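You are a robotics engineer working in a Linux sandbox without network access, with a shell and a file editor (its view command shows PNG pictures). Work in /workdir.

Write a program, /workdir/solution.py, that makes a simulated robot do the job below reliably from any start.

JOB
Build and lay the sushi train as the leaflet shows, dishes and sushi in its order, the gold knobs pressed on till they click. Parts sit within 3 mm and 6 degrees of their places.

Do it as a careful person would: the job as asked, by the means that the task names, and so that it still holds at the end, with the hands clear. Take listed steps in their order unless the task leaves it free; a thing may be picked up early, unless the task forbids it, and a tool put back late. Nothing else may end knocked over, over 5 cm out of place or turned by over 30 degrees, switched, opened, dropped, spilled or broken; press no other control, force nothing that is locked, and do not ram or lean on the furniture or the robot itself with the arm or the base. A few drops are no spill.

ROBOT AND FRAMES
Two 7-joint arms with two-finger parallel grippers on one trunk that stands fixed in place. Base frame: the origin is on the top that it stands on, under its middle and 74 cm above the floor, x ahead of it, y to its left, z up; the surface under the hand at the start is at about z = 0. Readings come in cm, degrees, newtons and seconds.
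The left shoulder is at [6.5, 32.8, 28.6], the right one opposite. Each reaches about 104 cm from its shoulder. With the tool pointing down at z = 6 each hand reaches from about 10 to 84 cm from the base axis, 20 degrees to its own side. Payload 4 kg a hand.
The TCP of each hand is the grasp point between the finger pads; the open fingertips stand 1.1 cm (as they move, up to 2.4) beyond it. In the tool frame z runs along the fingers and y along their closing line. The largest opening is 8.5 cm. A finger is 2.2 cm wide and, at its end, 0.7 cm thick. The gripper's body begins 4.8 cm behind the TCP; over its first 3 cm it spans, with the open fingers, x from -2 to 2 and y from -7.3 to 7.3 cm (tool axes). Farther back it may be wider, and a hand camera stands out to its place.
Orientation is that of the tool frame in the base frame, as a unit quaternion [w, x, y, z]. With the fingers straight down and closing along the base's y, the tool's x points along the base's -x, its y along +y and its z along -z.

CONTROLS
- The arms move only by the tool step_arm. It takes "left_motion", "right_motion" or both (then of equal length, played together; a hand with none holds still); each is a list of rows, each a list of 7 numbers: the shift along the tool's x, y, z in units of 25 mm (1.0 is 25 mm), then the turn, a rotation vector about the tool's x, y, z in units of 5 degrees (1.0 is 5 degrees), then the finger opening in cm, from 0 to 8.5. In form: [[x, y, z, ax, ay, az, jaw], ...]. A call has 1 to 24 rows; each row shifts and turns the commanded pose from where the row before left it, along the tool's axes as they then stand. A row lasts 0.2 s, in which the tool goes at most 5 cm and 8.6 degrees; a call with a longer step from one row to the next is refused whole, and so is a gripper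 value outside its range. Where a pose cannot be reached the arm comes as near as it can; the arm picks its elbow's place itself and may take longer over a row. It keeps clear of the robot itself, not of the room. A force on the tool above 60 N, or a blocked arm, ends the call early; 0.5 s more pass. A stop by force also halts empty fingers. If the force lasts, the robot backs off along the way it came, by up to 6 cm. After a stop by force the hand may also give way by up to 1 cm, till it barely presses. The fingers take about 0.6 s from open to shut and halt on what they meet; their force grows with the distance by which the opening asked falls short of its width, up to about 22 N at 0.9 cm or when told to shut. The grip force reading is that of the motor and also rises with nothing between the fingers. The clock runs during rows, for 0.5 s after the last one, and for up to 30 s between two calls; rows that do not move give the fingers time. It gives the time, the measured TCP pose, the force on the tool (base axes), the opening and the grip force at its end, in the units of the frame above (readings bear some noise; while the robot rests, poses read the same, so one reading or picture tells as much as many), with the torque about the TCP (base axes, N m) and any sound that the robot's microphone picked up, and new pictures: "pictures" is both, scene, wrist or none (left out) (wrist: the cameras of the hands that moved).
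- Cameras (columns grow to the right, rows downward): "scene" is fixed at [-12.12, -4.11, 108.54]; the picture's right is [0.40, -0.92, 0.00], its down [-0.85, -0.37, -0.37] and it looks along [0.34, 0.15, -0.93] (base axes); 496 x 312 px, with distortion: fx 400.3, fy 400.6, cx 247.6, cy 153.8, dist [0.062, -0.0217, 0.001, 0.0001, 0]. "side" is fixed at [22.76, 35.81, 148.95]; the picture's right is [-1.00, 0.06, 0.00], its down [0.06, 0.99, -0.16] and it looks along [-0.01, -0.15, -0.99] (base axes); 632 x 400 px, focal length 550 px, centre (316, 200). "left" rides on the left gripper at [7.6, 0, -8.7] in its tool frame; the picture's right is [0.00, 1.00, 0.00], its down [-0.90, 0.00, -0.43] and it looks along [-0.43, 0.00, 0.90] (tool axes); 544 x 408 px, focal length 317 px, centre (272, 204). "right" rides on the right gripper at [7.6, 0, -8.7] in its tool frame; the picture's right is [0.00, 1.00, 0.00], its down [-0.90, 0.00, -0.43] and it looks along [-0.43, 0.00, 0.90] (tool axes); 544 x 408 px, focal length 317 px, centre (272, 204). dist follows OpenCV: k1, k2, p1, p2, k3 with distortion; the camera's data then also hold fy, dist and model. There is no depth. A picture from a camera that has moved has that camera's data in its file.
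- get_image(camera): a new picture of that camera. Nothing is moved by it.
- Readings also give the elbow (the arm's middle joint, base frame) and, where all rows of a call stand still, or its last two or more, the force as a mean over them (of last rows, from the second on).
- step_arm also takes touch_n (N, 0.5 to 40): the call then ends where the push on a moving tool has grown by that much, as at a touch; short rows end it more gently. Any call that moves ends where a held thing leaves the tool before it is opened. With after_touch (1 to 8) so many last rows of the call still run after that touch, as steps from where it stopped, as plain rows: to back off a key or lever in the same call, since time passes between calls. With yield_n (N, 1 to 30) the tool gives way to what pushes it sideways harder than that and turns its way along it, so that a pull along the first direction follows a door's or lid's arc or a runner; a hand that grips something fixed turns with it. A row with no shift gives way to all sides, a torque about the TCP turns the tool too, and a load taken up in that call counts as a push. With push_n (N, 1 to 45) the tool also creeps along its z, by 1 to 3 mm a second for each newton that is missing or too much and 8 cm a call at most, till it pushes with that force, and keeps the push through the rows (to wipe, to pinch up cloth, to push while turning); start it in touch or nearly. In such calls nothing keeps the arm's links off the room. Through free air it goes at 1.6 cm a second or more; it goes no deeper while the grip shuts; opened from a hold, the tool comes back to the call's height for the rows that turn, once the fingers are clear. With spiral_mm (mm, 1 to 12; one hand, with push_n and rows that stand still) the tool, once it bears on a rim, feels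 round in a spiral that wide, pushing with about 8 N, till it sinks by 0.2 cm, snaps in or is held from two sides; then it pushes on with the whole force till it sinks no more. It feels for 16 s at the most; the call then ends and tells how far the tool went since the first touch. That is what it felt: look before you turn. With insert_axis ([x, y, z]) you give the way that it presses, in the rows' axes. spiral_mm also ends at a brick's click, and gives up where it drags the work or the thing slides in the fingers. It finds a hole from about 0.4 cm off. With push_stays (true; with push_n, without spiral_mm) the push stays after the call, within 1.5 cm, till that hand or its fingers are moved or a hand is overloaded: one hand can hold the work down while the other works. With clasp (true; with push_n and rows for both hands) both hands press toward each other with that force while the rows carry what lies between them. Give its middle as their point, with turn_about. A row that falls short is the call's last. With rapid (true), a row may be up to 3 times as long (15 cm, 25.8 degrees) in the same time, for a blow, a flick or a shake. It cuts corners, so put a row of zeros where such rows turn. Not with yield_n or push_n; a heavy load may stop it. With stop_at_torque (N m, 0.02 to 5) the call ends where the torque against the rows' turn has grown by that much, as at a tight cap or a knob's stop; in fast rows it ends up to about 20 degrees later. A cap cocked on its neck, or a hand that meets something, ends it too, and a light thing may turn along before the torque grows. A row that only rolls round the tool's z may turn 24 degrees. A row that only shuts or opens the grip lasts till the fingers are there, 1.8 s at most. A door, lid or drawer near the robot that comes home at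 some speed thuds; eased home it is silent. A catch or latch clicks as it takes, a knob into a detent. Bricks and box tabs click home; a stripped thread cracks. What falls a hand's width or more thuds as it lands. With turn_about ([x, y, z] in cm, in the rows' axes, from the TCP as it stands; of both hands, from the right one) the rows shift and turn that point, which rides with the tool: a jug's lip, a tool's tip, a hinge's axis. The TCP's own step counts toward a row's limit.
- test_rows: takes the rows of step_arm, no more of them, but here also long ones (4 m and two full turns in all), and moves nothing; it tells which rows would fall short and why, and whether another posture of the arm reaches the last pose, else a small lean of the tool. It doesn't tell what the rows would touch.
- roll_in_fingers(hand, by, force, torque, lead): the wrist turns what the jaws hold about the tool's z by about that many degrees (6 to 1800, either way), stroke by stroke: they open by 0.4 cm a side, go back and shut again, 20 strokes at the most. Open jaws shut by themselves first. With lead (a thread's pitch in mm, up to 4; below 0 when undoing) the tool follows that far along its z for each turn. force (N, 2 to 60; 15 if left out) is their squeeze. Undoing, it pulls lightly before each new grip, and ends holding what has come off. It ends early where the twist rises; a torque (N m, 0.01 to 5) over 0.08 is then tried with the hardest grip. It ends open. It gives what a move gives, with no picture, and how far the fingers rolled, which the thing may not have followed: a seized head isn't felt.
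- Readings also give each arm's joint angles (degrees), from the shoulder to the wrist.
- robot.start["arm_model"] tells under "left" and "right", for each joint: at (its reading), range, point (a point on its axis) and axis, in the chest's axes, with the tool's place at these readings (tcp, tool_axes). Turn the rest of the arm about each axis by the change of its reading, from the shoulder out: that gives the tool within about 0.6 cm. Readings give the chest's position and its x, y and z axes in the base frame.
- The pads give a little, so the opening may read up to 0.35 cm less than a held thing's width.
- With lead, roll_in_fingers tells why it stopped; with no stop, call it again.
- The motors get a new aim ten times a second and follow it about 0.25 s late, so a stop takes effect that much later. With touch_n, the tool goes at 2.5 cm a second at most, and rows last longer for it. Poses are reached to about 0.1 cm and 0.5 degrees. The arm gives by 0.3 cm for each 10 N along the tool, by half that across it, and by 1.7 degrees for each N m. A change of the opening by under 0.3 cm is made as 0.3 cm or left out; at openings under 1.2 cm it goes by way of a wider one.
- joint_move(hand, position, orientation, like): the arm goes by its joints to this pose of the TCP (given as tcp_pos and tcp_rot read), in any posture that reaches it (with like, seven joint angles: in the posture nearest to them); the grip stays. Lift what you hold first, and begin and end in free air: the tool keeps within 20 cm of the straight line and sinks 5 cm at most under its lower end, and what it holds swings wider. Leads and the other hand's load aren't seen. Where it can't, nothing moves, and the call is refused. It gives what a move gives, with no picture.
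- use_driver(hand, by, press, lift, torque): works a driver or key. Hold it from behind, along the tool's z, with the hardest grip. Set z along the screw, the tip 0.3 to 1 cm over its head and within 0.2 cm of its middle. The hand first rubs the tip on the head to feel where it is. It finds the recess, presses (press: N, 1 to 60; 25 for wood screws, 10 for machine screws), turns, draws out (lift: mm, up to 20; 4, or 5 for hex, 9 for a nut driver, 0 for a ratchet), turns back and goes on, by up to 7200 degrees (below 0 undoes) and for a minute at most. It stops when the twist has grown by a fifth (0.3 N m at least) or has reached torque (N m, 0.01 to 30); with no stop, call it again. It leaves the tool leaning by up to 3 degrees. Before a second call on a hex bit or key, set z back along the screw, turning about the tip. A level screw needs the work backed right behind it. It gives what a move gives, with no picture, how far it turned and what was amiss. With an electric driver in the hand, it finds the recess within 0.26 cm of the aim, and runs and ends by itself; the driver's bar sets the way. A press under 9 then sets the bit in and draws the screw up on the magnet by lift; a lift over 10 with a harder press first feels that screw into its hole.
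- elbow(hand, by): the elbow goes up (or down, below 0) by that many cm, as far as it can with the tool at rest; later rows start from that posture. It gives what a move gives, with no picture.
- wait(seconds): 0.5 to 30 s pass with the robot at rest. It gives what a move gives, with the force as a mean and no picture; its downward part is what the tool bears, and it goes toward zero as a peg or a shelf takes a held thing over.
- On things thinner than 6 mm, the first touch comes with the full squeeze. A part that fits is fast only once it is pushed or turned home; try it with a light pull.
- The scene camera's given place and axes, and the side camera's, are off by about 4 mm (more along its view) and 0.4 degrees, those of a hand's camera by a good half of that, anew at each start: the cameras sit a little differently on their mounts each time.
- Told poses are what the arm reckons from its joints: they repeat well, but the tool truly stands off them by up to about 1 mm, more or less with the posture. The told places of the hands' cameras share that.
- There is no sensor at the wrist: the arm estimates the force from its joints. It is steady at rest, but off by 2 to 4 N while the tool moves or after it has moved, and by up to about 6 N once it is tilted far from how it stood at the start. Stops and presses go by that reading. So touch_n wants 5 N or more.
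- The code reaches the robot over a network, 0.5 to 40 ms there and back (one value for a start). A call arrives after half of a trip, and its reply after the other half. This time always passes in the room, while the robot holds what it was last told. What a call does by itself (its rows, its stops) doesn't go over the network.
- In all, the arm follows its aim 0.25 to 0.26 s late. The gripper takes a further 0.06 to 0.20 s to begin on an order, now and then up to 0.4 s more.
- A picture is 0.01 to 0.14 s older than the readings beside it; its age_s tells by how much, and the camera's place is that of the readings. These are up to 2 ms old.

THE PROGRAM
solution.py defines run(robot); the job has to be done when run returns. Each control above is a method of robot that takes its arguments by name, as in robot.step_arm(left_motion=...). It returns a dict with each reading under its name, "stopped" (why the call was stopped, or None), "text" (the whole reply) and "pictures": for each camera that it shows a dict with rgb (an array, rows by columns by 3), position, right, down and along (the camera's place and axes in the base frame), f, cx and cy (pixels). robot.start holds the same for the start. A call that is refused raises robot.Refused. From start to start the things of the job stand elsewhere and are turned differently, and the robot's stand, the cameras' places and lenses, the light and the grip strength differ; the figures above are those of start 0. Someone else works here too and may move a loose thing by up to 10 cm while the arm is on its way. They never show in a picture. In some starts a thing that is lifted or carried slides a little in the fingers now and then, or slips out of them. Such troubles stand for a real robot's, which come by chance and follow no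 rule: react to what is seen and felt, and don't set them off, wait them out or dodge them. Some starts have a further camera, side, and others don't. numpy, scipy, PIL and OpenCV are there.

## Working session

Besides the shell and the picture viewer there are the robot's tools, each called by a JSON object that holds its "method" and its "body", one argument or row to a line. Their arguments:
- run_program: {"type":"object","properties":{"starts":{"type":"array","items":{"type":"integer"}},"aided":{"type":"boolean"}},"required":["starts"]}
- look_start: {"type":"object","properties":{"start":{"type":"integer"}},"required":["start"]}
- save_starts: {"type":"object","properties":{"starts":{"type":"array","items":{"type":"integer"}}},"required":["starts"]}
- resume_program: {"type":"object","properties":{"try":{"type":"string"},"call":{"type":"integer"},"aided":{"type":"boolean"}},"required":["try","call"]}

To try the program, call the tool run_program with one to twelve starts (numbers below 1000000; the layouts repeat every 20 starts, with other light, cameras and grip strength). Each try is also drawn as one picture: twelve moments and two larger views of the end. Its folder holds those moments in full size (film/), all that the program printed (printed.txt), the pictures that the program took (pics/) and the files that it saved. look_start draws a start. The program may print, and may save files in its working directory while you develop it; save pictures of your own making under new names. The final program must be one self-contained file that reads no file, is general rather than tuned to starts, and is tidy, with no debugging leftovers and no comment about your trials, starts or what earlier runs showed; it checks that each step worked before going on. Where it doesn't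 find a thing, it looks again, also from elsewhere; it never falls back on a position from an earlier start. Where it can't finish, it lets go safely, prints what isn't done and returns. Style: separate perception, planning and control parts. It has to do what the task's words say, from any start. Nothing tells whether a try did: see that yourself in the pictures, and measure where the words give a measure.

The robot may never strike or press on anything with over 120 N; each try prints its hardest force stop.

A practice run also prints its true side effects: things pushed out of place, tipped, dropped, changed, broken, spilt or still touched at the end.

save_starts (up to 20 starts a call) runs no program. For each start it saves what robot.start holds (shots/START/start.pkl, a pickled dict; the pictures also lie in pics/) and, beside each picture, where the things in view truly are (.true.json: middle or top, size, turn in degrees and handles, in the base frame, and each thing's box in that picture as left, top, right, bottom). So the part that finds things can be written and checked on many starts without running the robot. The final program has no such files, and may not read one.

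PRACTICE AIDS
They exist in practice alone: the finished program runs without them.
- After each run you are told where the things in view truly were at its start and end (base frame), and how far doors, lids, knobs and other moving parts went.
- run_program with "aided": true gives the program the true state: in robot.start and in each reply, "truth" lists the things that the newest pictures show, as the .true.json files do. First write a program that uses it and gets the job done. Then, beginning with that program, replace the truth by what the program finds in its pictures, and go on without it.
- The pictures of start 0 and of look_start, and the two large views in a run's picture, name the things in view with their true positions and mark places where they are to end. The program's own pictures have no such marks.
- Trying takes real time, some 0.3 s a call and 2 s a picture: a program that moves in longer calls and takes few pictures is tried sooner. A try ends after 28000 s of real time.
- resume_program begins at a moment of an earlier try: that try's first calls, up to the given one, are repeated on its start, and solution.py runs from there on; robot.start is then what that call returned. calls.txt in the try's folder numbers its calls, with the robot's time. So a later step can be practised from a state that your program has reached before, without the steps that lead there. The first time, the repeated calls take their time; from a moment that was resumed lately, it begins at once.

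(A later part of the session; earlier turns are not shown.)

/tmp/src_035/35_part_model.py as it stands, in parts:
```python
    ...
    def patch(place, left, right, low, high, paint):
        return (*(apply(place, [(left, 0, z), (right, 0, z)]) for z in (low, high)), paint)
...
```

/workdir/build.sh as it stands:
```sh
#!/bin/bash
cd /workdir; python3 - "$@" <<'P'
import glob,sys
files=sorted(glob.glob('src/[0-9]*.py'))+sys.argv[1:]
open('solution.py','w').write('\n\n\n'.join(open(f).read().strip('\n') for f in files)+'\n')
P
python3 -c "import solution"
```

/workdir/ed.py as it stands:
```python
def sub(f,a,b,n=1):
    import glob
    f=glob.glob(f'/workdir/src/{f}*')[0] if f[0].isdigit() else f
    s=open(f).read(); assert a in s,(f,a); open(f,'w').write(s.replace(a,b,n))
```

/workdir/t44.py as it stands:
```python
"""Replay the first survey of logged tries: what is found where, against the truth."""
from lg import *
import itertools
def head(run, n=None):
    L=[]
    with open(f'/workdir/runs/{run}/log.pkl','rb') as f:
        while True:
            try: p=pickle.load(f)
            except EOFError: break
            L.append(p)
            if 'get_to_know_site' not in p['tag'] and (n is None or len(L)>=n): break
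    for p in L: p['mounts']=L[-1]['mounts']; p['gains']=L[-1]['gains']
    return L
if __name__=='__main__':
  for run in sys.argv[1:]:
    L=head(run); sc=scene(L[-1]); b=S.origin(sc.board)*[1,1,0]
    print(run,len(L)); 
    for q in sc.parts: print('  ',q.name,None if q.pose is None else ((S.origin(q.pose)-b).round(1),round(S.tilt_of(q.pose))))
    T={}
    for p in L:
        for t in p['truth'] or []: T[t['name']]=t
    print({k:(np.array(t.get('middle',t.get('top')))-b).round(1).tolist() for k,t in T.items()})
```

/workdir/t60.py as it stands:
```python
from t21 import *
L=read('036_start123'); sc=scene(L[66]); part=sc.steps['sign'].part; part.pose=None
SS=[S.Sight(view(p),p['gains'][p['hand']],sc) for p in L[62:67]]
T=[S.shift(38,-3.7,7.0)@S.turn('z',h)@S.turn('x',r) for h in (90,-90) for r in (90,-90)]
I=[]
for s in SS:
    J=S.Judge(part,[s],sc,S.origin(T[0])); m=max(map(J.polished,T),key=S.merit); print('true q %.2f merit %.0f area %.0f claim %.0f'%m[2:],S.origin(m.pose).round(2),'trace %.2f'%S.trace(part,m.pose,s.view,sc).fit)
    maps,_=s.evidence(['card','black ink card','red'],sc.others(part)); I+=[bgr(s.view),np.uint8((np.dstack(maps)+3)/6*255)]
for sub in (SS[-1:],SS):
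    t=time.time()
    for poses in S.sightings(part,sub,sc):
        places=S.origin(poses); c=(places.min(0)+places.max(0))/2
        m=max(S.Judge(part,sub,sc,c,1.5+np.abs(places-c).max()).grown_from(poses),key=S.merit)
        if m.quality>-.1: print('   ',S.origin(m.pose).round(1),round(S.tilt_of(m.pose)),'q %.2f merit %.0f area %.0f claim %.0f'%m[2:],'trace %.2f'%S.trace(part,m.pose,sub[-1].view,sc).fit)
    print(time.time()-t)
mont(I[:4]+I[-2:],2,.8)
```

```bash
cd /workdir && cat src/60_planning.py
```

```text
# ======================================================================================
# Planning: postures, routes, viewpoints and grasps
# ======================================================================================

SWIVELS = np.array([0, -15, 15, -30, 30, -48, 48])
HOVER, SPARES, RELEASE = 5.0, (1.6, 0.7), 0.7

Stance = namedtuple('Stance', 'hand tool joints')
Grasp = namedtuple('Grasp', 'part hand hold width opening hover')
Grasp.__doc__ = """hold: the part's pose in the tool frame; hover: the stance from which the hand comes at it."""


def crowding(gap, least, ample):
    """A cost that is zero for an ample gap, rises to one and is infinite below the least."""
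    return np.where(gap < least, np.inf, np.clip((ample - gap) / (ample - least), 0, 1) ** 2)


def leaning_cost(tools):
    """A cost that grows with the tool's lean from straight down, and is infinite beyond the most."""
    lean = 180 - tilt_of(tools)
    return np.where(lean < 63, lean / 40 + (lean / 48) ** 3, np.inf)


def cheapest(options, complaint):
    """Of pairs of a cost and a choice, the choice that costs least."""
    options = [option for option in options if np.isfinite(option[0])]
    if not options:
        raise NoWay(complaint)
    return min(options, key=lambda option: option[0])[1]


def shortest_path(lengths):
    """Nodes of the shortest way from node 0 to node 1, or None."""
    best, before = np.full(len(lengths), np.inf), {}
    best[0], waiting = 0, set(range(len(lengths)))
    while 1 in waiting:
        node = min(waiting, key=lambda k: best[k])
        if np.isinf(best[node]):
            return None
        waiting.remove(node)
        for k in np.flatnonzero(best[node] + lengths[node] < best):
            best[k], before[k] = best[node] + lengths[node, k], node
    path = [1]
    while path[0]:
        path.insert(0, int(before[path[0]]))
    return path


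def in_stages(start, goal):
    """Stances that divide a swing so that each tilts the hand only a little; a loaded arm then goes straight."""
    tools = forward_kinematics(goal.hand, np.linspace(start, goal.joints, 20))[2]
    tilting = np.degrees(np.linalg.norm(np.diff(tools[:, 2, :3], axis=0), axis=1).sum())
    stages = np.linspace(start, goal.joints, 2 + int(tilting / 21))[1:-1]
    return [Stance(goal.hand, forward_kinematics(goal.hand, joints)[2], joints) for joints in stages] + [goal]


def load_spheres(kind, hold):
    """Spheres, in the tool frame, that cover a held part."""
    rows = []
    for solid in placed(hold, kind.solids):
        half = solid.half + [solid.radius, solid.radius, 0]
        size = max(half.min(), 0.7)
        grids = [np.linspace(-1, 1, 2 * int(h / size) - 1) * (h - size) if h >= 2 * size else [0] for h in half]
        radius = np.linalg.norm(np.where(half >= 2 * size, np.minimum(half, size), half))
        rows += [(*centre, radius) for centre in apply(solid.pose, list(product(*grids)))]
    return np.array(rows)


def gripping(grip, azimuth, pitch, offset, depth):
    """The tool's pose(s) in the frame of a part that it grips."""
    return (grip.frame @ turn('z', azimuth) @ turn('y', pitch) @ DOWN
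            @ shift(offset, 0, depth - fingertip(grip.width)))


def grip_styles(grip, pose, offsets):
    """The ways to use a grip from above, in batches with the plainest first: prices, holds and their styles.

    Holds of one style are alike when it comes to setting the part down.
    """
    rows = np.array(list(product(grip.azimuths, range(-180, 180, 10), offsets, grip.depths)))
    tools = gripping(grip, *rows.T)
    roll, ranks = np.abs(pose @ tools)[:, 2, 1], np.arange(len(rows)) % len(grip.depths)
    prices = leaning_cost(pose @ tools) + 8 * roll ** 2 + 4.8 * rows[:, 2] ** 2 + 0.8 * ranks
    order = [k for k in np.argsort(prices.round(3), kind='stable') if np.isfinite(prices[k]) and roll[k] < 0.3]
    batches = [order[k:k + 24] for k in range(0, len(order), 24)]
    if tilt_of(pose) < 1:
        rows[:, 0] = grip.azimuths[0]
    return [(prices[batch], inverse(tools[batch]), rows[batch]) for batch in batches]


def end_grips(kind):
    """Grips across a part's height, for one that lies on its side."""
    if kind is SIGN:
        return [Grip(shift(x) @ turn('x', 90), kind.height, (0, 180), (0.4, 0.1)) for x in (-POST_Y, POST_Y)]
    return [Grip(turn('x', 90), kind.height, (0, 180), (0.35, 0.15))] if kind.height < 6 else []


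def fittings(kind, goal):
    """Placements into a goal pose. A placement gives, for a hold, tool poses and what each of them costs."""
    poses = goal @ turn('z', np.arange(0, 360, kind.period or 15))
    return lambda hold: (poses @ inverse(hold), np.zeros(len(poses)))


class Roadmap:
    """Free stances of one arm, joined by swings that are straight in the joints; the first two are a move's ends."""

    def __init__(self, planner, start, goal, spheres):
        scene = planner.scene
        self.planner, self.hand, self.spheres = planner, goal.hand, spheres
        self.solids = scene.things() + scene.ground() + planner.surroundings(goal.hand) + MOUNTS
        self.nodes, self.verdicts = [start, goal], {}
        self.margins = [min(gap - 0.15, 1.5) for gap in self.gaps(np.array([start.joints, goal.joints]))]

    def gaps(self, joints):
        centres = apply(forward_kinematics(self.hand, joints)[2], self.spheres[:, :3])
        return np.minimum(clearance(self.solids, centres, self.spheres[:, 3], 2.0),
                          self.planner.limb_gap(self.hand, joints))

    def add(self, joints):
        """Take in a stance if it is free; tells whether it is."""
        tool = forward_kinematics(self.hand, joints)[2]
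        free = (tool[2, 2] < -0.42 and tool[2, 3] < 34 and ((joints > JOINT_LOW) & (joints < JOINT_HIGH)).all()
                and not self.planner.is_barred(self.hand, joints) and self.gaps(joints[None])[0] > 1.7)
        if free:
            self.nodes.append(Stance(self.hand, tool, joints))
            self.margins.append(1.5)
        return free

    def clear(self, i, j):
        """Whether the swing between two nodes keeps its distance; for a moment it may be as tight as a move's end."""
        if (i, j) not in self.verdicts:
            start, way = self.nodes[i].joints, self.nodes[j].joints - self.nodes[i].joints
            steps = np.linspace(0, 1, 3 + int(np.abs(way)[:6].max() / 1.2 + abs(way[6]) / 6))
            gaps, least = self.gaps(start + steps[:, None] * way), min(self.margins[i], self.margins[j])
            self.verdicts[i, j] = self.verdicts[j, i] = gaps.min() >= least and np.median(gaps) >= min(least + 0.7, 1.5)
        return self.verdicts[i, j]

    def shortest(self, among):
        """The stances along the shortest clear way that leads through some of these nodes, or None."""
        nodes = [self.nodes[k] for k in among]
        joints, places = np.array([node.joints for node in nodes]), np.array([origin(node.tool) for node in nodes])
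        lengths = (np.abs(joints[:, None] - joints).max(-1) + np.linalg.norm(places[:, None] - places, axis=-1)
                   + 25 + places[:, 2] / 2)
        while path := shortest_path(lengths):
            blocked = next(((i, j) for i, j in zip(path, path[1:]) if not self.clear(among[i], among[j])), None)
            if blocked is None:
                return [nodes[k] for k in path[1:]]
            lengths[blocked] = lengths[blocked[::-1]] = np.inf
        return None

    def explore(self):
        """Grow random trees from both ends until they meet; tells the ends and the nodes on the way between them."""
        trees = [{0: []}, {1: []}]
        for _ in range(2000):
            own, other_side = (self.nodes[RANDOM.choice(list(tree))].joints for tree in trees)
            tip = self.extend(trees[0], own + RANDOM.random() ** 2 * (other_side - own) + RANDOM.normal(0, 16, 7), 2)
            other_tip = self.extend(trees[1], self.nodes[tip].joints, 8)
            if self.clear(tip, other_tip):
                return [0, 1] + trees[0][tip] + trees[1][other_tip]
            trees.reverse()
        return [0, 1]

    def extend(self, tree, aim, steps):
        """Grow a tree, which lists the way to each of its nodes, towards some joint angles; tells the last node."""
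        tip = min(tree, key=lambda k: np.linalg.norm(self.nodes[k].joints - aim))
        for _ in range(steps):
            way, new = aim - self.nodes[tip].joints, len(self.nodes)
            if not (self.add(self.nodes[tip].joints + way / max(np.abs(way).max() / 18, 1.2)) and self.clear(tip, new)):
                break
            tree[new], tip = tree[tip] + [new], new
        return tip


class Planner:
    """Finds collision-free ways for either arm in the scene as it is believed to be."""

    def __init__(self, scene, arms, other_joints):
        """other_joints tells, for a hand, how its arm stands while the other one works."""
        self.scene, self.arms, self.other_joints = scene, arms, other_joints

    def surroundings(self, hand):
        joints = self.other_joints(other(hand))
        return self.scene.room() + TRUNK + ([] if joints is None else arm_solids(other(hand), joints))

    def limb_gap(self, hand, joints):
        elbow, wrist, tool = forward_kinematics(hand, joints)
        gap = clearance(self.surroundings(hand) + [TABLE], limb_centres(hand, elbow, wrist), LIMB_RADIUS)
        return np.minimum(gap, folding_gap(hand, elbow, tool) - 1)

    def is_barred(self, hand, joints):
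        barred = np.reshape(self.arms.barred[hand], (-1, 7))
        return (np.abs(joints[..., None, :] - barred).max(-1) < 10).any(-1)

    def postures(self, hand, tools):
        """Joint angles (n x k x 7) and a cost (n) for n straight moves through k tool poses each."""
        joints = inverse_kinematics(hand, tools[:, None], SWIVELS[:, None])
        valid = (np.ptp(joints, axis=2) < 45).all(-1) & ~self.is_barred(hand, joints[:, :, 0])
        cost = np.full(valid.shape, np.inf)
        if valid.any():
            spare = np.minimum(joints[valid] - JOINT_LOW, JOINT_HIGH - joints[valid]).min((1, 2))
            cost[valid] = 2 * crowding(self.limb_gap(hand, joints[valid]).min(1), 1.0, 5) + crowding(spare, 0, 12)
        cost += (SWIVELS / 50) ** 2
        return joints[np.arange(len(tools)), cost.argmin(1)], cost.min(1)

    def hand_cost(self, hand, tools, opening, things, least=0.15, ample=1.0):
        """Cost of the hand's nearness to anything at each tool pose."""
        spheres = hand_spheres(opening)
        centres, radii = apply(tools, spheres[:, :3]), spheres[:, 3]
        body = np.where(spheres[:, 2] < -4, 0.35, 0.0)
        return (crowding(clearance(things, centres, radii + body, ample), least, ample)
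                + crowding(clearance(self.surroundings(hand), centres, radii + 3 * body, 2.0), 0.3, 2.0)
                + crowding(clearance(self.scene.ground(), centres, radii + body, 0.4), 0.08, 0.2))

    def effort(self, hand, joints):
        return np.abs(joints - self.arms.joints(hand)).max(-1) / 180

    def stance(self, hand, tools):
        """The easiest stance at one of some tool poses."""
        joints, cost = self.postures(hand, tools[:, None])
        return cheapest([(c, Stance(hand, tool, q[0])) for c, tool, q in zip(cost, tools, joints)],
                        f'no posture for the {hand} arm')

    def parking(self, hand):
        places = self.scene.board @ shift(np.array([-3, 1, -7]), 47 * SIDE[hand], 22)
        return self.stance(hand, places @ turn('z', 180) @ DOWN)

    def route(self, goal, spheres):
        """Stances to swing through, so that the spheres on the tool and the arm stay clear."""
        hand = goal.hand
        roadmap = Roadmap(self, Stance(hand, self.arms.tool(hand), self.arms.joints(hand)), goal, spheres)
        if roadmap.clear(0, 1):
            return [goal]
        for joints in self.waypoints(roadmap.nodes[0], goal):
            roadmap.add(joints)
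        path = roadmap.shortest(range(len(roadmap.nodes))) or roadmap.shortest(roadmap.explore())
        if not path:
            self.arms.bar(goal)
            raise Barred(f'no clear route for the {hand} hand')
        return path

    def waypoints(self, start, goal):
        """Joint angles above a move's ends, between them and on the way so far."""
        hand, tools, middle = goal.hand, [], (origin(start.tool) + origin(goal.tool)) / 2
        for end in (start.tool, goal.tool):
            level = turn('z', heading_of(end[:3, 1]) - 90) @ DOWN
            tools += [moved_to(end, [*end[:2, 3], z]) for z in (17, 21.5, 26, 30) if z > end[2, 3] + 1]
            tools += [raised(end, 4), raised(end, -5), raised(end, -11)]
            for x, y in (middle[:2], end[:2, 3] - [7, 0], (self.scene.board[0, 3] - 10, middle[1]),
                         (self.scene.board[0, 3] - 12, end[1, 3])):
                tools += [moved_to(level, [x, y, height]) for height in (15, 20, 24, 28)]
        joints, cost = self.postures(hand, np.array(tools)[:, None])
        return [stance.joints for stance in self.arms.trail[hand][-8:]] + list(joints[np.isfinite(cost), 0])

    def viewpoint(self, target, reach, hands=HANDS, best_slant=20, headings=range(0, 360, 20), apart=(), part=None):
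        """A stance from which a hand's camera sees the target, from a direction unlike those in apart."""
        heading, slant, stretch = np.array(list(product(headings, (-15, 0, 10, 20, 30, 42, 55), (1, 1.2, 1.45)))).T
        tools = turn('z', heading) @ turn('y', 25.5 - slant) @ DOWN
        cameras = tools @ CAMERA_MOUNT
        sight = unit(cameras[:, :3, 2] - 0.05 * cameras[:, :3, 1])
        tools = moved_to(tools, target - (reach * stretch)[:, None] * sight - origin(cameras))
        rays = target - sight[:, None] * np.linspace(2.2, 15, 20)[:, None]
        common = 3 * (stretch - 1) + 4 * np.clip(1.2 - clearance(self.scene.things(part), rays, 0, 1.2), 0, 1.5)
        common += ((slant - best_slant) / 22) ** 2
        for direction in apart:
            common += 16 * np.clip(sight @ unit(direction) - 0.75, 0, 1)
        options = []
        for hand in hands:
            joints, cost = self.postures(hand, tools[:, None])
            fit = np.isfinite(cost)
            if fit.any():
                cost = (cost + common + self.effort(hand, joints[:, 0]))[fit] + self.hand_cost(
                    hand, tools[fit], self.arms.jaw[hand], self.scene.things(), 1.5, 3.0)
                cost += self.crossing(hand, target)
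                options.append((cost.min(), Stance(hand, tools[fit][cost.argmin()], joints[fit][cost.argmin(), 0])))
        return cheapest(options, 'no place to look from')

    def crossing(self, hand, point):
        """Cost of reaching over to the other hand's side."""
        return 0.04 * max(0, -SIDE[hand] * (point[1] - self.scene.board[1, 3]))

    def descents(self, hand, tools, width, spare, rise, things, own=()):
        """Cost and hover joints of coming straight down to each tool pose, with the jaws round a part and in sight."""
        joints, cost = self.postures(hand, np.stack([raised(tools, rise), tools], 1))
        for height, opening, solids in ((0, width, things), (0, width + spare, things),
                                        (rise / 3, width + spare, things), (rise, width + spare, [*things, *own])):
            fit = np.isfinite(cost)
            if fit.any():
                cost[fit] += self.hand_cost(hand, raised(tools[fit], height), opening, solids)
        tips, eyes = apply(tools, fingertip(width) * EZ), origin(raised(tools, rise) @ CAMERA_MOUNT)
        rays = np.concatenate([np.linspace(start, eyes, 12, axis=1)[:, 3:] for start in (tips, tips + rise * EZ)], 1)
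        return cost + np.clip(1.2 - clearance(things, rays, 0.0, 1.2), 0, 2), joints[:, 0]

    def deliveries(self, part, hand, hold, width, placements, rise):
        """Tool poses that set a held part down, their costs and the joints that hover above them."""
        tools, costs = placements(hold)
        costs = costs + leaning_cost(tools)
        fit = np.isfinite(costs)
        if not fit.any():
            return tools[:0], costs[:0], []
        cost, joints = self.descents(hand, tools[fit], width, RELEASE, rise, self.scene.things(part))
        return tools[fit], cost + costs[fit], joints

    def delivery(self, grasp, placements, rise):
        """The stance from which a held part is lowered by rise into the best of some placements."""
        tools, costs, joints = self.deliveries(grasp.part, grasp.hand, grasp.hold, grasp.width, placements, rise)
        return cheapest([(cost + self.effort(grasp.hand, q), Stance(grasp.hand, raised(tool, rise), q))
                         for tool, cost, q in zip(tools, costs, joints)], f'no way to set the {grasp.part.name} down')

    def grasp(self, part, grips, placements=None, rise=HOVER, offsets=(0, -0.5, 0.5), spares=SPARES):
        """The best grasp of a part that also suits one of the placements.

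        offsets: from the middle of the pads; spares: how much wider than the part the jaws may come down.
        """
        things, options = self.scene.things(part), [(np.inf, None)]
        poses = [part.pose] + [part.pose @ turn('x', 180)] * bool(part.kind.flips and tilt_of(part.pose) > 45)

        @lru_cache(maxsize=None)
        def onward_cost(hand, number, *style):
            hold = inverse(gripping(grips[number], *style))
            return min(self.deliveries(part, hand, hold, grips[number].width, placements, rise)[1], default=np.inf)

        batches = [(*batch, number, pose) for number, grip in enumerate(grips) for pose in poses
                   for batch in grip_styles(grip, pose, offsets)]
        for (prices, holds, styles, number, pose), hand, spare in product(
                sorted(batches, key=lambda batch: batch[0][0]), HANDS, spares):
            width, prices = grips[number].width, prices + self.crossing(hand, origin(pose)) + 0.7 * (spare < 1)
            if prices[0] >= options[-1][0]:
                continue
            tools = pose @ inverse(holds)
            costs, joints = self.descents(hand, tools, width, spare, HOVER, things, part.solids())
            costs = np.nan_to_num(costs + prices + self.effort(hand, joints), nan=np.inf, posinf=np.inf)
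            for k in np.argsort(costs):
                if costs[k] < options[-1][0] and placements:
                    costs[k] += onward_cost(hand, number, *styles[k])
                if costs[k] < options[-1][0]:
                    hover = Stance(hand, raised(tools[k], HOVER), joints[k])
                    options.append((costs[k], Grasp(part, hand, holds[k], width, width + spare, hover)))
        return cheapest(options, f'no way to grasp the {part.name}')

    def free_spots(self, part, near, count=4):
        """Points on the board with the most room round them, and a cost for each."""
        grid = np.array([(x, s * y, BOARD_TOP) for x in range(-11, 12, 2) for y in range(19, 36, 2) for s in (-1, 1)])
        points = apply(self.scene.board, grid)
        solids = self.scene.things(part) + placed(self.scene.board, [LABEL])
        room = clearance(solids, points[:, None] + EZ / 2, 0.0, 9.0)
        costs = (9 - room) / 3 + np.linalg.norm(points - near, axis=1) / 25
        costs += np.clip(part.radius + 2 - (BOARD_HALF - np.abs(grid[:, :2])).min(1), 0, 9) / 6
        spots = []
        for k in np.argsort(costs):
            if len(spots) < count and all(np.linalg.norm(points[k] - point) > 6.5 for point, _ in spots):
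                spots.append((points[k], costs[k] / 2))
        return spots

    def restings(self, part, near, up=EZ):
        """Placements on a free spot of the board, with about this direction of the part upward."""
        things, spots = self.scene.things(part), self.free_spots(part, near)
        heading, lean = np.array(list(product(range(0, 360, 30), range(-60, 61, 10)))).T
        turns = turn('z', heading) @ turn('y', lean) @ DOWN
        foot = part.hull[part.hull[:, 2] < part.hull[:, 2].min() + 0.02]
        slack = 0.6 * np.degrees(np.arctan2(foot[:, 1].max(), part.kind.height / 2)) if up[2] > 0.9 else 15

        def placements(hold):
            misses = np.degrees(np.arccos(np.clip((turns @ hold)[:, 2, :3] @ up, -1, 1))) / slack
            poses = np.concatenate([moved_to(turns[misses < 1] @ hold, point) for point, _ in spots])
            costs = np.concatenate([2 * misses[misses < 1] ** 2 + cost for _, cost in spots])
            if len(poses):
                poses = raised(poses, BOARD_TOP - apply(poses, part.hull)[..., 2].min(1))
                points = apply(poses, part.hull[::4])
                costs += crowding(clearance(things, points, 0.0, 3.0), 1.2, 3.0)
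                costs[(self.scene.level(points, 1.5) != BOARD_TOP).any(1)] = np.inf
            return poses @ inverse(hold), costs

        return placements

    def righting(self, part):
        """A grasp and placements that stand a part upright on the board or, failing that, bring it into the open."""
        near, up = origin(part.pose), part.pose[2, :3]
        choices = [(part.kind.grips, EZ)]
        if tilt_of(part.pose) > 150 and part.kind.name != 'dish':
            choices += [(part.kind.grips, EY), (part.kind.grips, EX)]
        if tilt_of(part.pose) > 45:
            choices += [(part.kind.grips, up), (end_grips(part.kind), up)]
        for offsets, (grips, way) in product(((0, -0.5, 0.5), (-0.85, 0.85)), choices):
            placements = self.restings(part, near, way)
            try:
                return self.grasp(part, grips, placements, offsets=offsets), placements
            except NoWay:
                continue
        raise NoWay(f'no way to grasp the {part.name}')

    def dragging(self, part):
        """A stance with the shut fingers above a part that lies hemmed in, and a shift that draws it into the open."""
        points, ways, things = apply(part.pose, part.hull), circle(3, 0, 16), self.scene.things(part)
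        solids = things + self.scene.room() + TRUNK + MOUNTS + self.scene.ground()[1:] * bool(points[:, 2].min() < 1)
        way = ways[sum(clearance(solids, points + share * ways[:, None]) / share for share in (0.3, 1)).argmax()]
        top = part.pose[2, 3] + 0.25 if part.kind is SIGN else points[:, 2].max()
        tools = shift(*part.pose[:2, 3], top + fingertip(0)) @ turn('z', np.arange(0, 360, 15)) @ DOWN
        options = []
        for hand in HANDS:
            costs, joints = self.descents(hand, tools, 0, 0, HOVER, things)
            costs += self.descents(hand, shift(*way) @ tools, 0, 0, HOVER, things)[0] + self.effort(hand, joints)
            options += [(cost, Stance(hand, raised(tool, HOVER), q)) for cost, tool, q in zip(costs, tools, joints)]
        return cheapest(options, f'no way to get at the {part.name}'), way

    def handover(self, grasp):
        """A stance that offers the sign, held by a tube's ends, and the other hand's hold of its panel there."""
        giver, taker, grip = grasp.hand, other(grasp.hand), SIGN.grips[0]
        points = [point for point, _ in self.free_spots(grasp.part, origin(self.arms.tool(giver)))]
        poses = np.array([shift(*point[:2], z) @ turn('z', heading) @ turn('x', roll) for point in points
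                          for z in (9, 14) for heading in range(0, 360, 15) for roll in (-45, 45)])
        poses = poses[(poses[:, 1, 2] * SIDE[taker] > 0.5) & ((poses @ inverse(grasp.hold))[:, 2, 2] < -0.5)]
        things, giving = self.scene.things(), poses @ inverse(grasp.hold)
        joints, common = self.postures(giver, np.stack([giving, giving @ shift(z=-HOVER)], 1))
        common += (self.hand_cost(giver, giving, grasp.opening, things, 1.0, 3.0) + poses[:, 2, 3] / 10
                   + crowding(clearance(things, apply(poses, grasp.part.hull[::4])), 1.5, 3.0))
        options = []
        for azimuth in grip.azimuths:
            hold = inverse(gripping(grip, azimuth, 0, 0, grip.depths[0]))
            taking = poses @ inverse(hold)
            costs = (common + self.postures(taker, np.stack([taking @ shift(z=-HOVER), taking], 1))[1]
                     + self.hand_cost(taker, taking, 3.0, things, 1.0, 3.0))
            options += [(cost, (Stance(giver, tool, q[0]), hold)) for cost, tool, q in zip(costs, giving, joints)]
        return cheapest(options, 'no place to hand the sign over')
```

```bash
cd /workdir && export OMP_NUM_THREADS=1 OPENBLAS_NUM_THREADS=1 && ./build.sh && python3 t60.py; cat t47.py; cat t21.py | head -40; ls runs 2>/dev/null | head; ls
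```

```text
true q -0.02 merit -781 area 14673 claim -757 [37.89 -3.76  7.  ] trace 0.52
true q -0.22 merit -2794 area 10927 claim -2451 [38.57 -3.59  7.  ] trace 0.42
true q -0.17 merit -2909 area 14664 claim -2698 [38.27 -3.55  7.  ] trace 0.45
true q 0.14 merit 1160 area 10162 claim 1047 [37.89 -3.65  7.  ] trace 0.33
true q -0.18 merit -4384 area 20556 claim -3960 [37.84 -3.63  7.  ] trace 0.47
    [36.3 -7.7  3.6] 90 q 0.00 merit 0 area 0 claim 0 trace 0.04
    [ 37.1 -11.9   3.6] 90 q 0.00 merit 0 area 0 claim 0 trace 0.11
    [ 31.5 -11.8   3.6] 90 q 0.00 merit 0 area 0 claim 0 trace 0.04
    [38.8  9.8  2.5] 90 q 0.00 merit 0 area 0 claim 0 trace 0.12
    [ 30.8 -10.7   3.6] 90 q 0.00 merit 0 area 0 claim 0 trace 0.08
    [ 32.7 -12.1   3.6] 90 q 0.00 merit 0 area 0 claim 0 trace 0.06
    [32.5 -8.2  3.6] 90 q 0.00 merit 0 area 0 claim 0 trace 0.07
    [33.1 -8.1  3.6] 90 q 0.00 merit 0 area 0 claim 0 trace 0.08
    [37.1 -9.5  3.6] 90 q 0.00 merit 0 area 0 claim 0 trace 0.04
2.729367971420288
    [ 37.  -10.5   3.6] 90 q 0.00 merit 0 area 0 claim 0 trace 0.12
    [ 35.  -11.5   3.6] 90 q 0.00 merit 0 area 0 claim 0 trace 0.07
    [ 36.5 -11.9   3.6] 90 q 0.00 merit 0 area 0 claim 0 trace 0.11
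    [ 35.  -11.2   3.6] 90 q 0.00 merit 0 area 0 claim 0 trace 0.06
    [31.2  0.6  3.6] 90 q 0.00 merit 0 area 0 claim 0 trace 0.04
    [30.4 -1.7  3.6] 90 q 0.00 merit 0 area 0 claim 0 trace 0.05
    [32.4  0.6  3.6] 90 q 0.00 merit 0 area 0 claim 0 trace 0.11
    [ 34.6 -11.4   3.6] 90 q 0.00 merit 0 area 0 claim 0 trace 0.12
    [33.7 -0.1  3.6] 90 q 0.00 merit 0 area 0 claim 0 trace 0.09
    [33.4 -7.7  3.6] 90 q 0.00 merit 0 area 0 claim 0 trace 0.34
5.2122461795806885
"""First-survey finding on logged tries, against the truth. args: [surveys=1] runs..."""
from t44 import *
from t21 import tname
from multiprocessing import Pool
import os
RUNS=[os.path.basename(d) for r in ('014','030','033','034','035','036','037','038','039') for d in sorted(glob.glob(f'runs/{r}_start*')) if os.path.exists(d+'/events.txt')]
def cached(run):
    f=f'/tmp/head_{run}.pkl'
    if not os.path.exists(f):
        L=head(run,40 if run.startswith('034') else None); pickle.dump(L,open(f,'wb'))
    return pickle.load(open(f,'rb'))
def truths(W):
    T=[]
    for p in W:
        for t in p['truth'] or []:
            if not any(t['name']==u['name'] and np.linalg.norm(np.array(t['centre'])-u['centre'])<.5 for u in T): T.append(t)
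    return T
def load(run,surveys=1):
    L=cached(run); W=[p for p in L if 'get_to_know_site' in p['tag']]; sc=scene(L[len(W)]); T=truths(L[:len(W)+1] if not run.startswith('034') else L)
    if surveys>1: W=W+[p for p in L if p['tag']==['survey']][:8*(surveys-1)]
    return sc,[S.Sight(view(p),p['gains'][p['hand']],sc) for p in W],T
def nearest(T,p,pose):
    return min((t for t in T if tname(p.name) in t['name']),key=lambda t:np.linalg.norm(t['centre']-S.origin(pose)),default=None)
def one(a):
    run,surveys=a; sc,SS,T=load(run,surveys); t0=time.time(); out=[]; Q=[]
    for p in sc.parts: p.pose=None; p.done=p.inspected=False
    S.find_parts(sc.parts,SS,sc,S.FOUND); t0=time.time()-t0
    for p in sc.parts:
        if p.pose is None: out.append(p.name+' NONE'); continue
        q=S.Judge(p,SS,sc,S.origin(p.pose)).match(p.pose).quality; t=nearest(T,p,p.pose)
        if t is None: continue
        d=np.linalg.norm(S.origin(p.pose)-t['centre'])
        if d>1.5 and not (p.kind is S.KNOB and sum('knob' in u['name'] for u in T)<2): out.append(f"{p.name} WRONG q{q:.2f} {(S.origin(p.pose)-S.origin(sc.board)).round(0)}")
        else: Q.append((p.kind.name,q))
    return run,t0,out,Q
if __name__=='__main__':
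    cv2.setNumThreads(0); A=sys.argv[1:]; n=int(A.pop(0)) if A and len(A[0])==1 else 1
    runs=[r for r in RUNS if not A or any(r.startswith(a) for a in A)]; import collections; D=collections.defaultdict(list); ts=[]
    with Pool(2) as P:
        for run,t,out,Q in P.imap(one,[(r,n) for r in runs]):
            ts.append(t)
            if out: print(run,'; '.join(out),flush=True)
            for k,q in Q: D[k].append(q)
    print(len(runs),'runs, cpu',np.mean(ts).round(1),{k:np.percentile(v,[0,5,50]).round(2).tolist() for k,v in D.items()})
from lg import *
import glob
def tname(n):
    w=n.split()
    return {'flask':'flask','post':'sign post','sleeve':'sleeve','sign':'sushi sign','knob':'knob','dish':w[0]+' footed','sushi':'roll' if w[0]=='roll' else w[0]}[w[-1]]
def true_of(p,n,near):
    T=[t for t in p['truth'] or [] if tname(n) in t['name']]
    t=min(T,key=lambda t:np.linalg.norm(t['centre']-near),default=None)
    return t if t is not None and np.linalg.norm(t['centre']-near)<5 else None
if __name__=='__main__':
  for run in sys.argv[1:]:
    L=read(run); first=None; n=0; D=[]
    for k,p in enumerate(L):
        if not p['held'] or p['held'][1]!=p['hand']: first=None; continue
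        pose=p['tool']@p['held'][2]; t=true_of(p,p['held'][0],S.origin(pose))
        if t is None: continue
        d=(t['centre']-S.origin(pose))@p['tool'][:3,:3]; tl=S.tilt_of(pose); dt=t['tilt']-(min(tl,180-tl) if 'sleeve' in p['held'][0] else tl); n+=1; D.append(d)
        if first is None: first=(d,dt)
        if np.abs(d-first[0]).max()>.2 or abs(abs(dt)-abs(first[1]))>3 or np.abs(d).max()>.3: print(run,k,p['tag'][0],p['held'][0],'d',d.round(2),'first',first[0].round(2),'tilt %.0f (%.0f first) of %.0f'%(dt,first[1],tl))
    print(run,n,np.mean(D,0).round(2),np.std(D,0).round(2))
002_start0
003_start0
004_start0
004_start13
004_start3
006_start1
007_start1
008_start1
009_start1
010_start1
ba.py
belt.pkl
beltE.pkl
build.sh
carry.pkl
col2.pkl
cutlog.py
data.py
dev.py
ed.py
events.txt
fake.py
fing.py
gmm.py
gt.py
knobs.pkl
lg.py
log.pkl
mock.py
mont.py
old
pics
runs
shots
solution.py
src
start0
t1.py
t10.py
t11.py
t12.py
t13.py
t14.py
t15.py
t16.py
t17.py
t18.py
t19.py
t2.py
t20.py
t21.py
t22.py
t23.py
t24.py
t25.py
t26.py
t27.py
t28.py
t29.py
t3.py
t30.py
t31.py
t32.py
t33.py
t34.py
t35.py
t36.py
t37.py
t38.py
t39.py
t4.py
t40.py
t41.py
t42.py
t43.py
t44.py
t45.py
t46.py
t47.py
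t48.py
t49.py
t5.py
t50.py
t51.py
t52.py
t53.py
t54.py
t55.py
t56.py
t57.py
t58.py
t59.py
t6.py
t60.py
t61.py
t7.py
t8.py
t9.py
v
x
```

View /workdir/v/m.png

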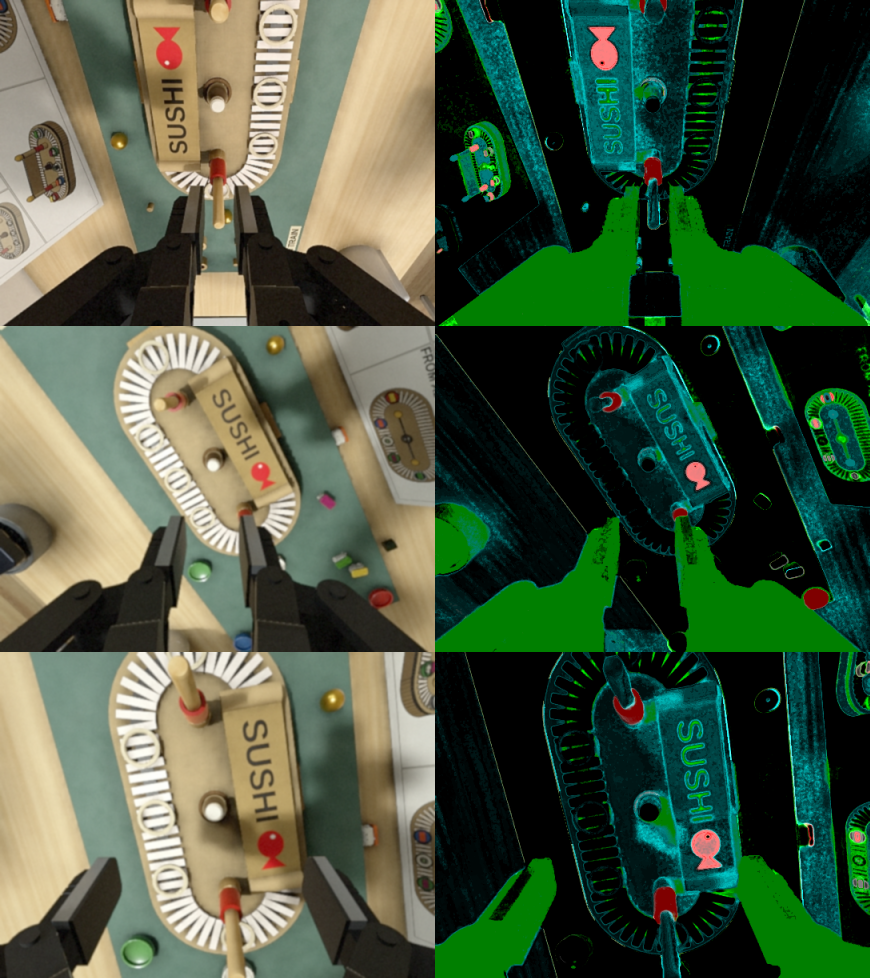

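```bash
cd /workdir && export OMP_NUM_THREADS=1 OPENBLAS_NUM_THREADS=1 && cp -r src /tmp/src_036b && python3 - <<'E'
from ed import sub
sub('35','''        lofts += [patch(face, -7, 7, low, high, 'card') for low, high in ((-2.3, -1), (1, 2.3))]
        lofts += [patch(face, left, right, -1, 1, paint) for left, right, paint in (
            (-7, -6.1, 'card'), (-6.1, 2.1, 'black ink card'), (2.1, 3.2, 'card'), (3.2, 5.2, 'red'),
            (5.2, 6.35, 'red card'), (6.35, 7, 'card'))]
''','''        lofts += [patch(face, -7, 7, low, high, 'card wood') for low, high in ((-2.3, -1), (1, 2.3))]
        lofts += [patch(face, left, right, -1, 1, paint) for left, right, paint in (
            (-7, -6.1, 'card wood'), (-6.1, 2.1, 'black ink card wood'), (2.1, 3.2, 'card wood'), (3.2, 5.2, 'red red'),
            (5.2, 6.35, 'red card wood'), (6.35, 7, 'card wood'))]
''')
sub('35',"'black ink card': 1.5}","'black ink card wood': 1.5, 'red red': 4}")
E
./build.sh && python3 t60.py; time python3 t47.py 035 036
```

```text
true q 0.22 merit 3256 area 17275 claim 1041 [37.94 -3.76  7.  ] trace 0.52
true q 0.12 merit 1159 area 12128 claim 236 [38.15 -3.58  7.  ] trace 0.42
true q 0.15 merit 1954 area 16272 claim 618 [38.04 -3.55  7.  ] trace 0.45
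true q 0.26 merit 2655 area 11330 claim 1659 [37.88 -3.64  7.  ] trace 0.33
true q 0.16 merit 3022 area 23068 claim 1265 [37.89 -3.58  7.  ] trace 0.47
    [ 40.6 -11.6   6.5] 90 q 0.13 merit 1094 area 10527 claim -463 trace 0.06
    [37.9 -3.6  7. ] 90 q 0.16 merit 2979 area 23120 claim 1245 trace 0.45
    [ 31.5 -11.9   3.6] 90 q 0.00 merit 0 area 0 claim 0 trace 0.04
    [38.4  8.9  2.5] 90 q 0.00 merit 0 area 0 claim 0 trace 0.30
    [ 31.3 -11.    3.6] 90 q 0.00 merit 0 area 0 claim 0 trace 0.07
    [ 33.3 -11.7   3.6] 90 q 0.00 merit 0 area 0 claim 0 trace 0.15
    [33.3 -8.6  3.6] 90 q 0.00 merit 0 area 0 claim 0 trace 0.04
    [ 35.8 -13.5   3.6] 90 q 0.00 merit 0 area 0 claim 0 trace 0.11
    [37.6 -9.2  3.6] 90 q 0.00 merit 0 area 0 claim 0 trace 0.05
2.913266897201538
    [37.9 -3.6  7. ] 90 q 0.17 merit 11599 area 80017 claim 4581 trace 0.47
    [37.9 -3.6  7. ] 90 q 0.17 merit 11513 area 80071 claim 4507 trace 0.46
    [37.9 -3.6  7. ] 90 q 0.17 merit 11540 area 80040 claim 4556 trace 0.47
    [37.9 -3.7  7. ] 90 q 0.17 merit 11554 area 79995 claim 4544 trace 0.46
    [32.6  1.5  2.5] 90 q 0.00 merit 0 area 0 claim 0 trace 0.12
    [29.9 -2.2  3.6] 90 q 0.00 merit 0 area 0 claim 0 trace 0.10
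    [30.5  0.9  3.6] 90 q 0.00 merit 0 area 0 claim 0 trace 0.14
    [ 35.7 -12.    3.6] 90 q 0.00 merit 0 area 0 claim 0 trace 0.09
    [33.7 -0.1  3.6] 90 q 0.00 merit 0 area 0 claim 0 trace 0.09
    [33.4 -7.7  3.6] 90 q 0.00 merit 0 area 0 claim 0 trace 0.34
6.829709768295288
24 runs, cpu 12.1 {'flask': [0.31, 0.34, 0.58], 'post': [0.15, 0.3, 0.44], 'sleeve': [0.62, 0.71, 0.8], 'sign': [0.58, 0.62, 0.68], 'dish': [0.6, 0.65, 0.89], 'nigiri': [0.6, 0.67, 0.78], 'roll': [0.48, 0.5, 0.6], 'knob': [0.7, 0.7, 0.79]}
real	2m41.137s
user	4m29.459s
sys	0m0.776s
```

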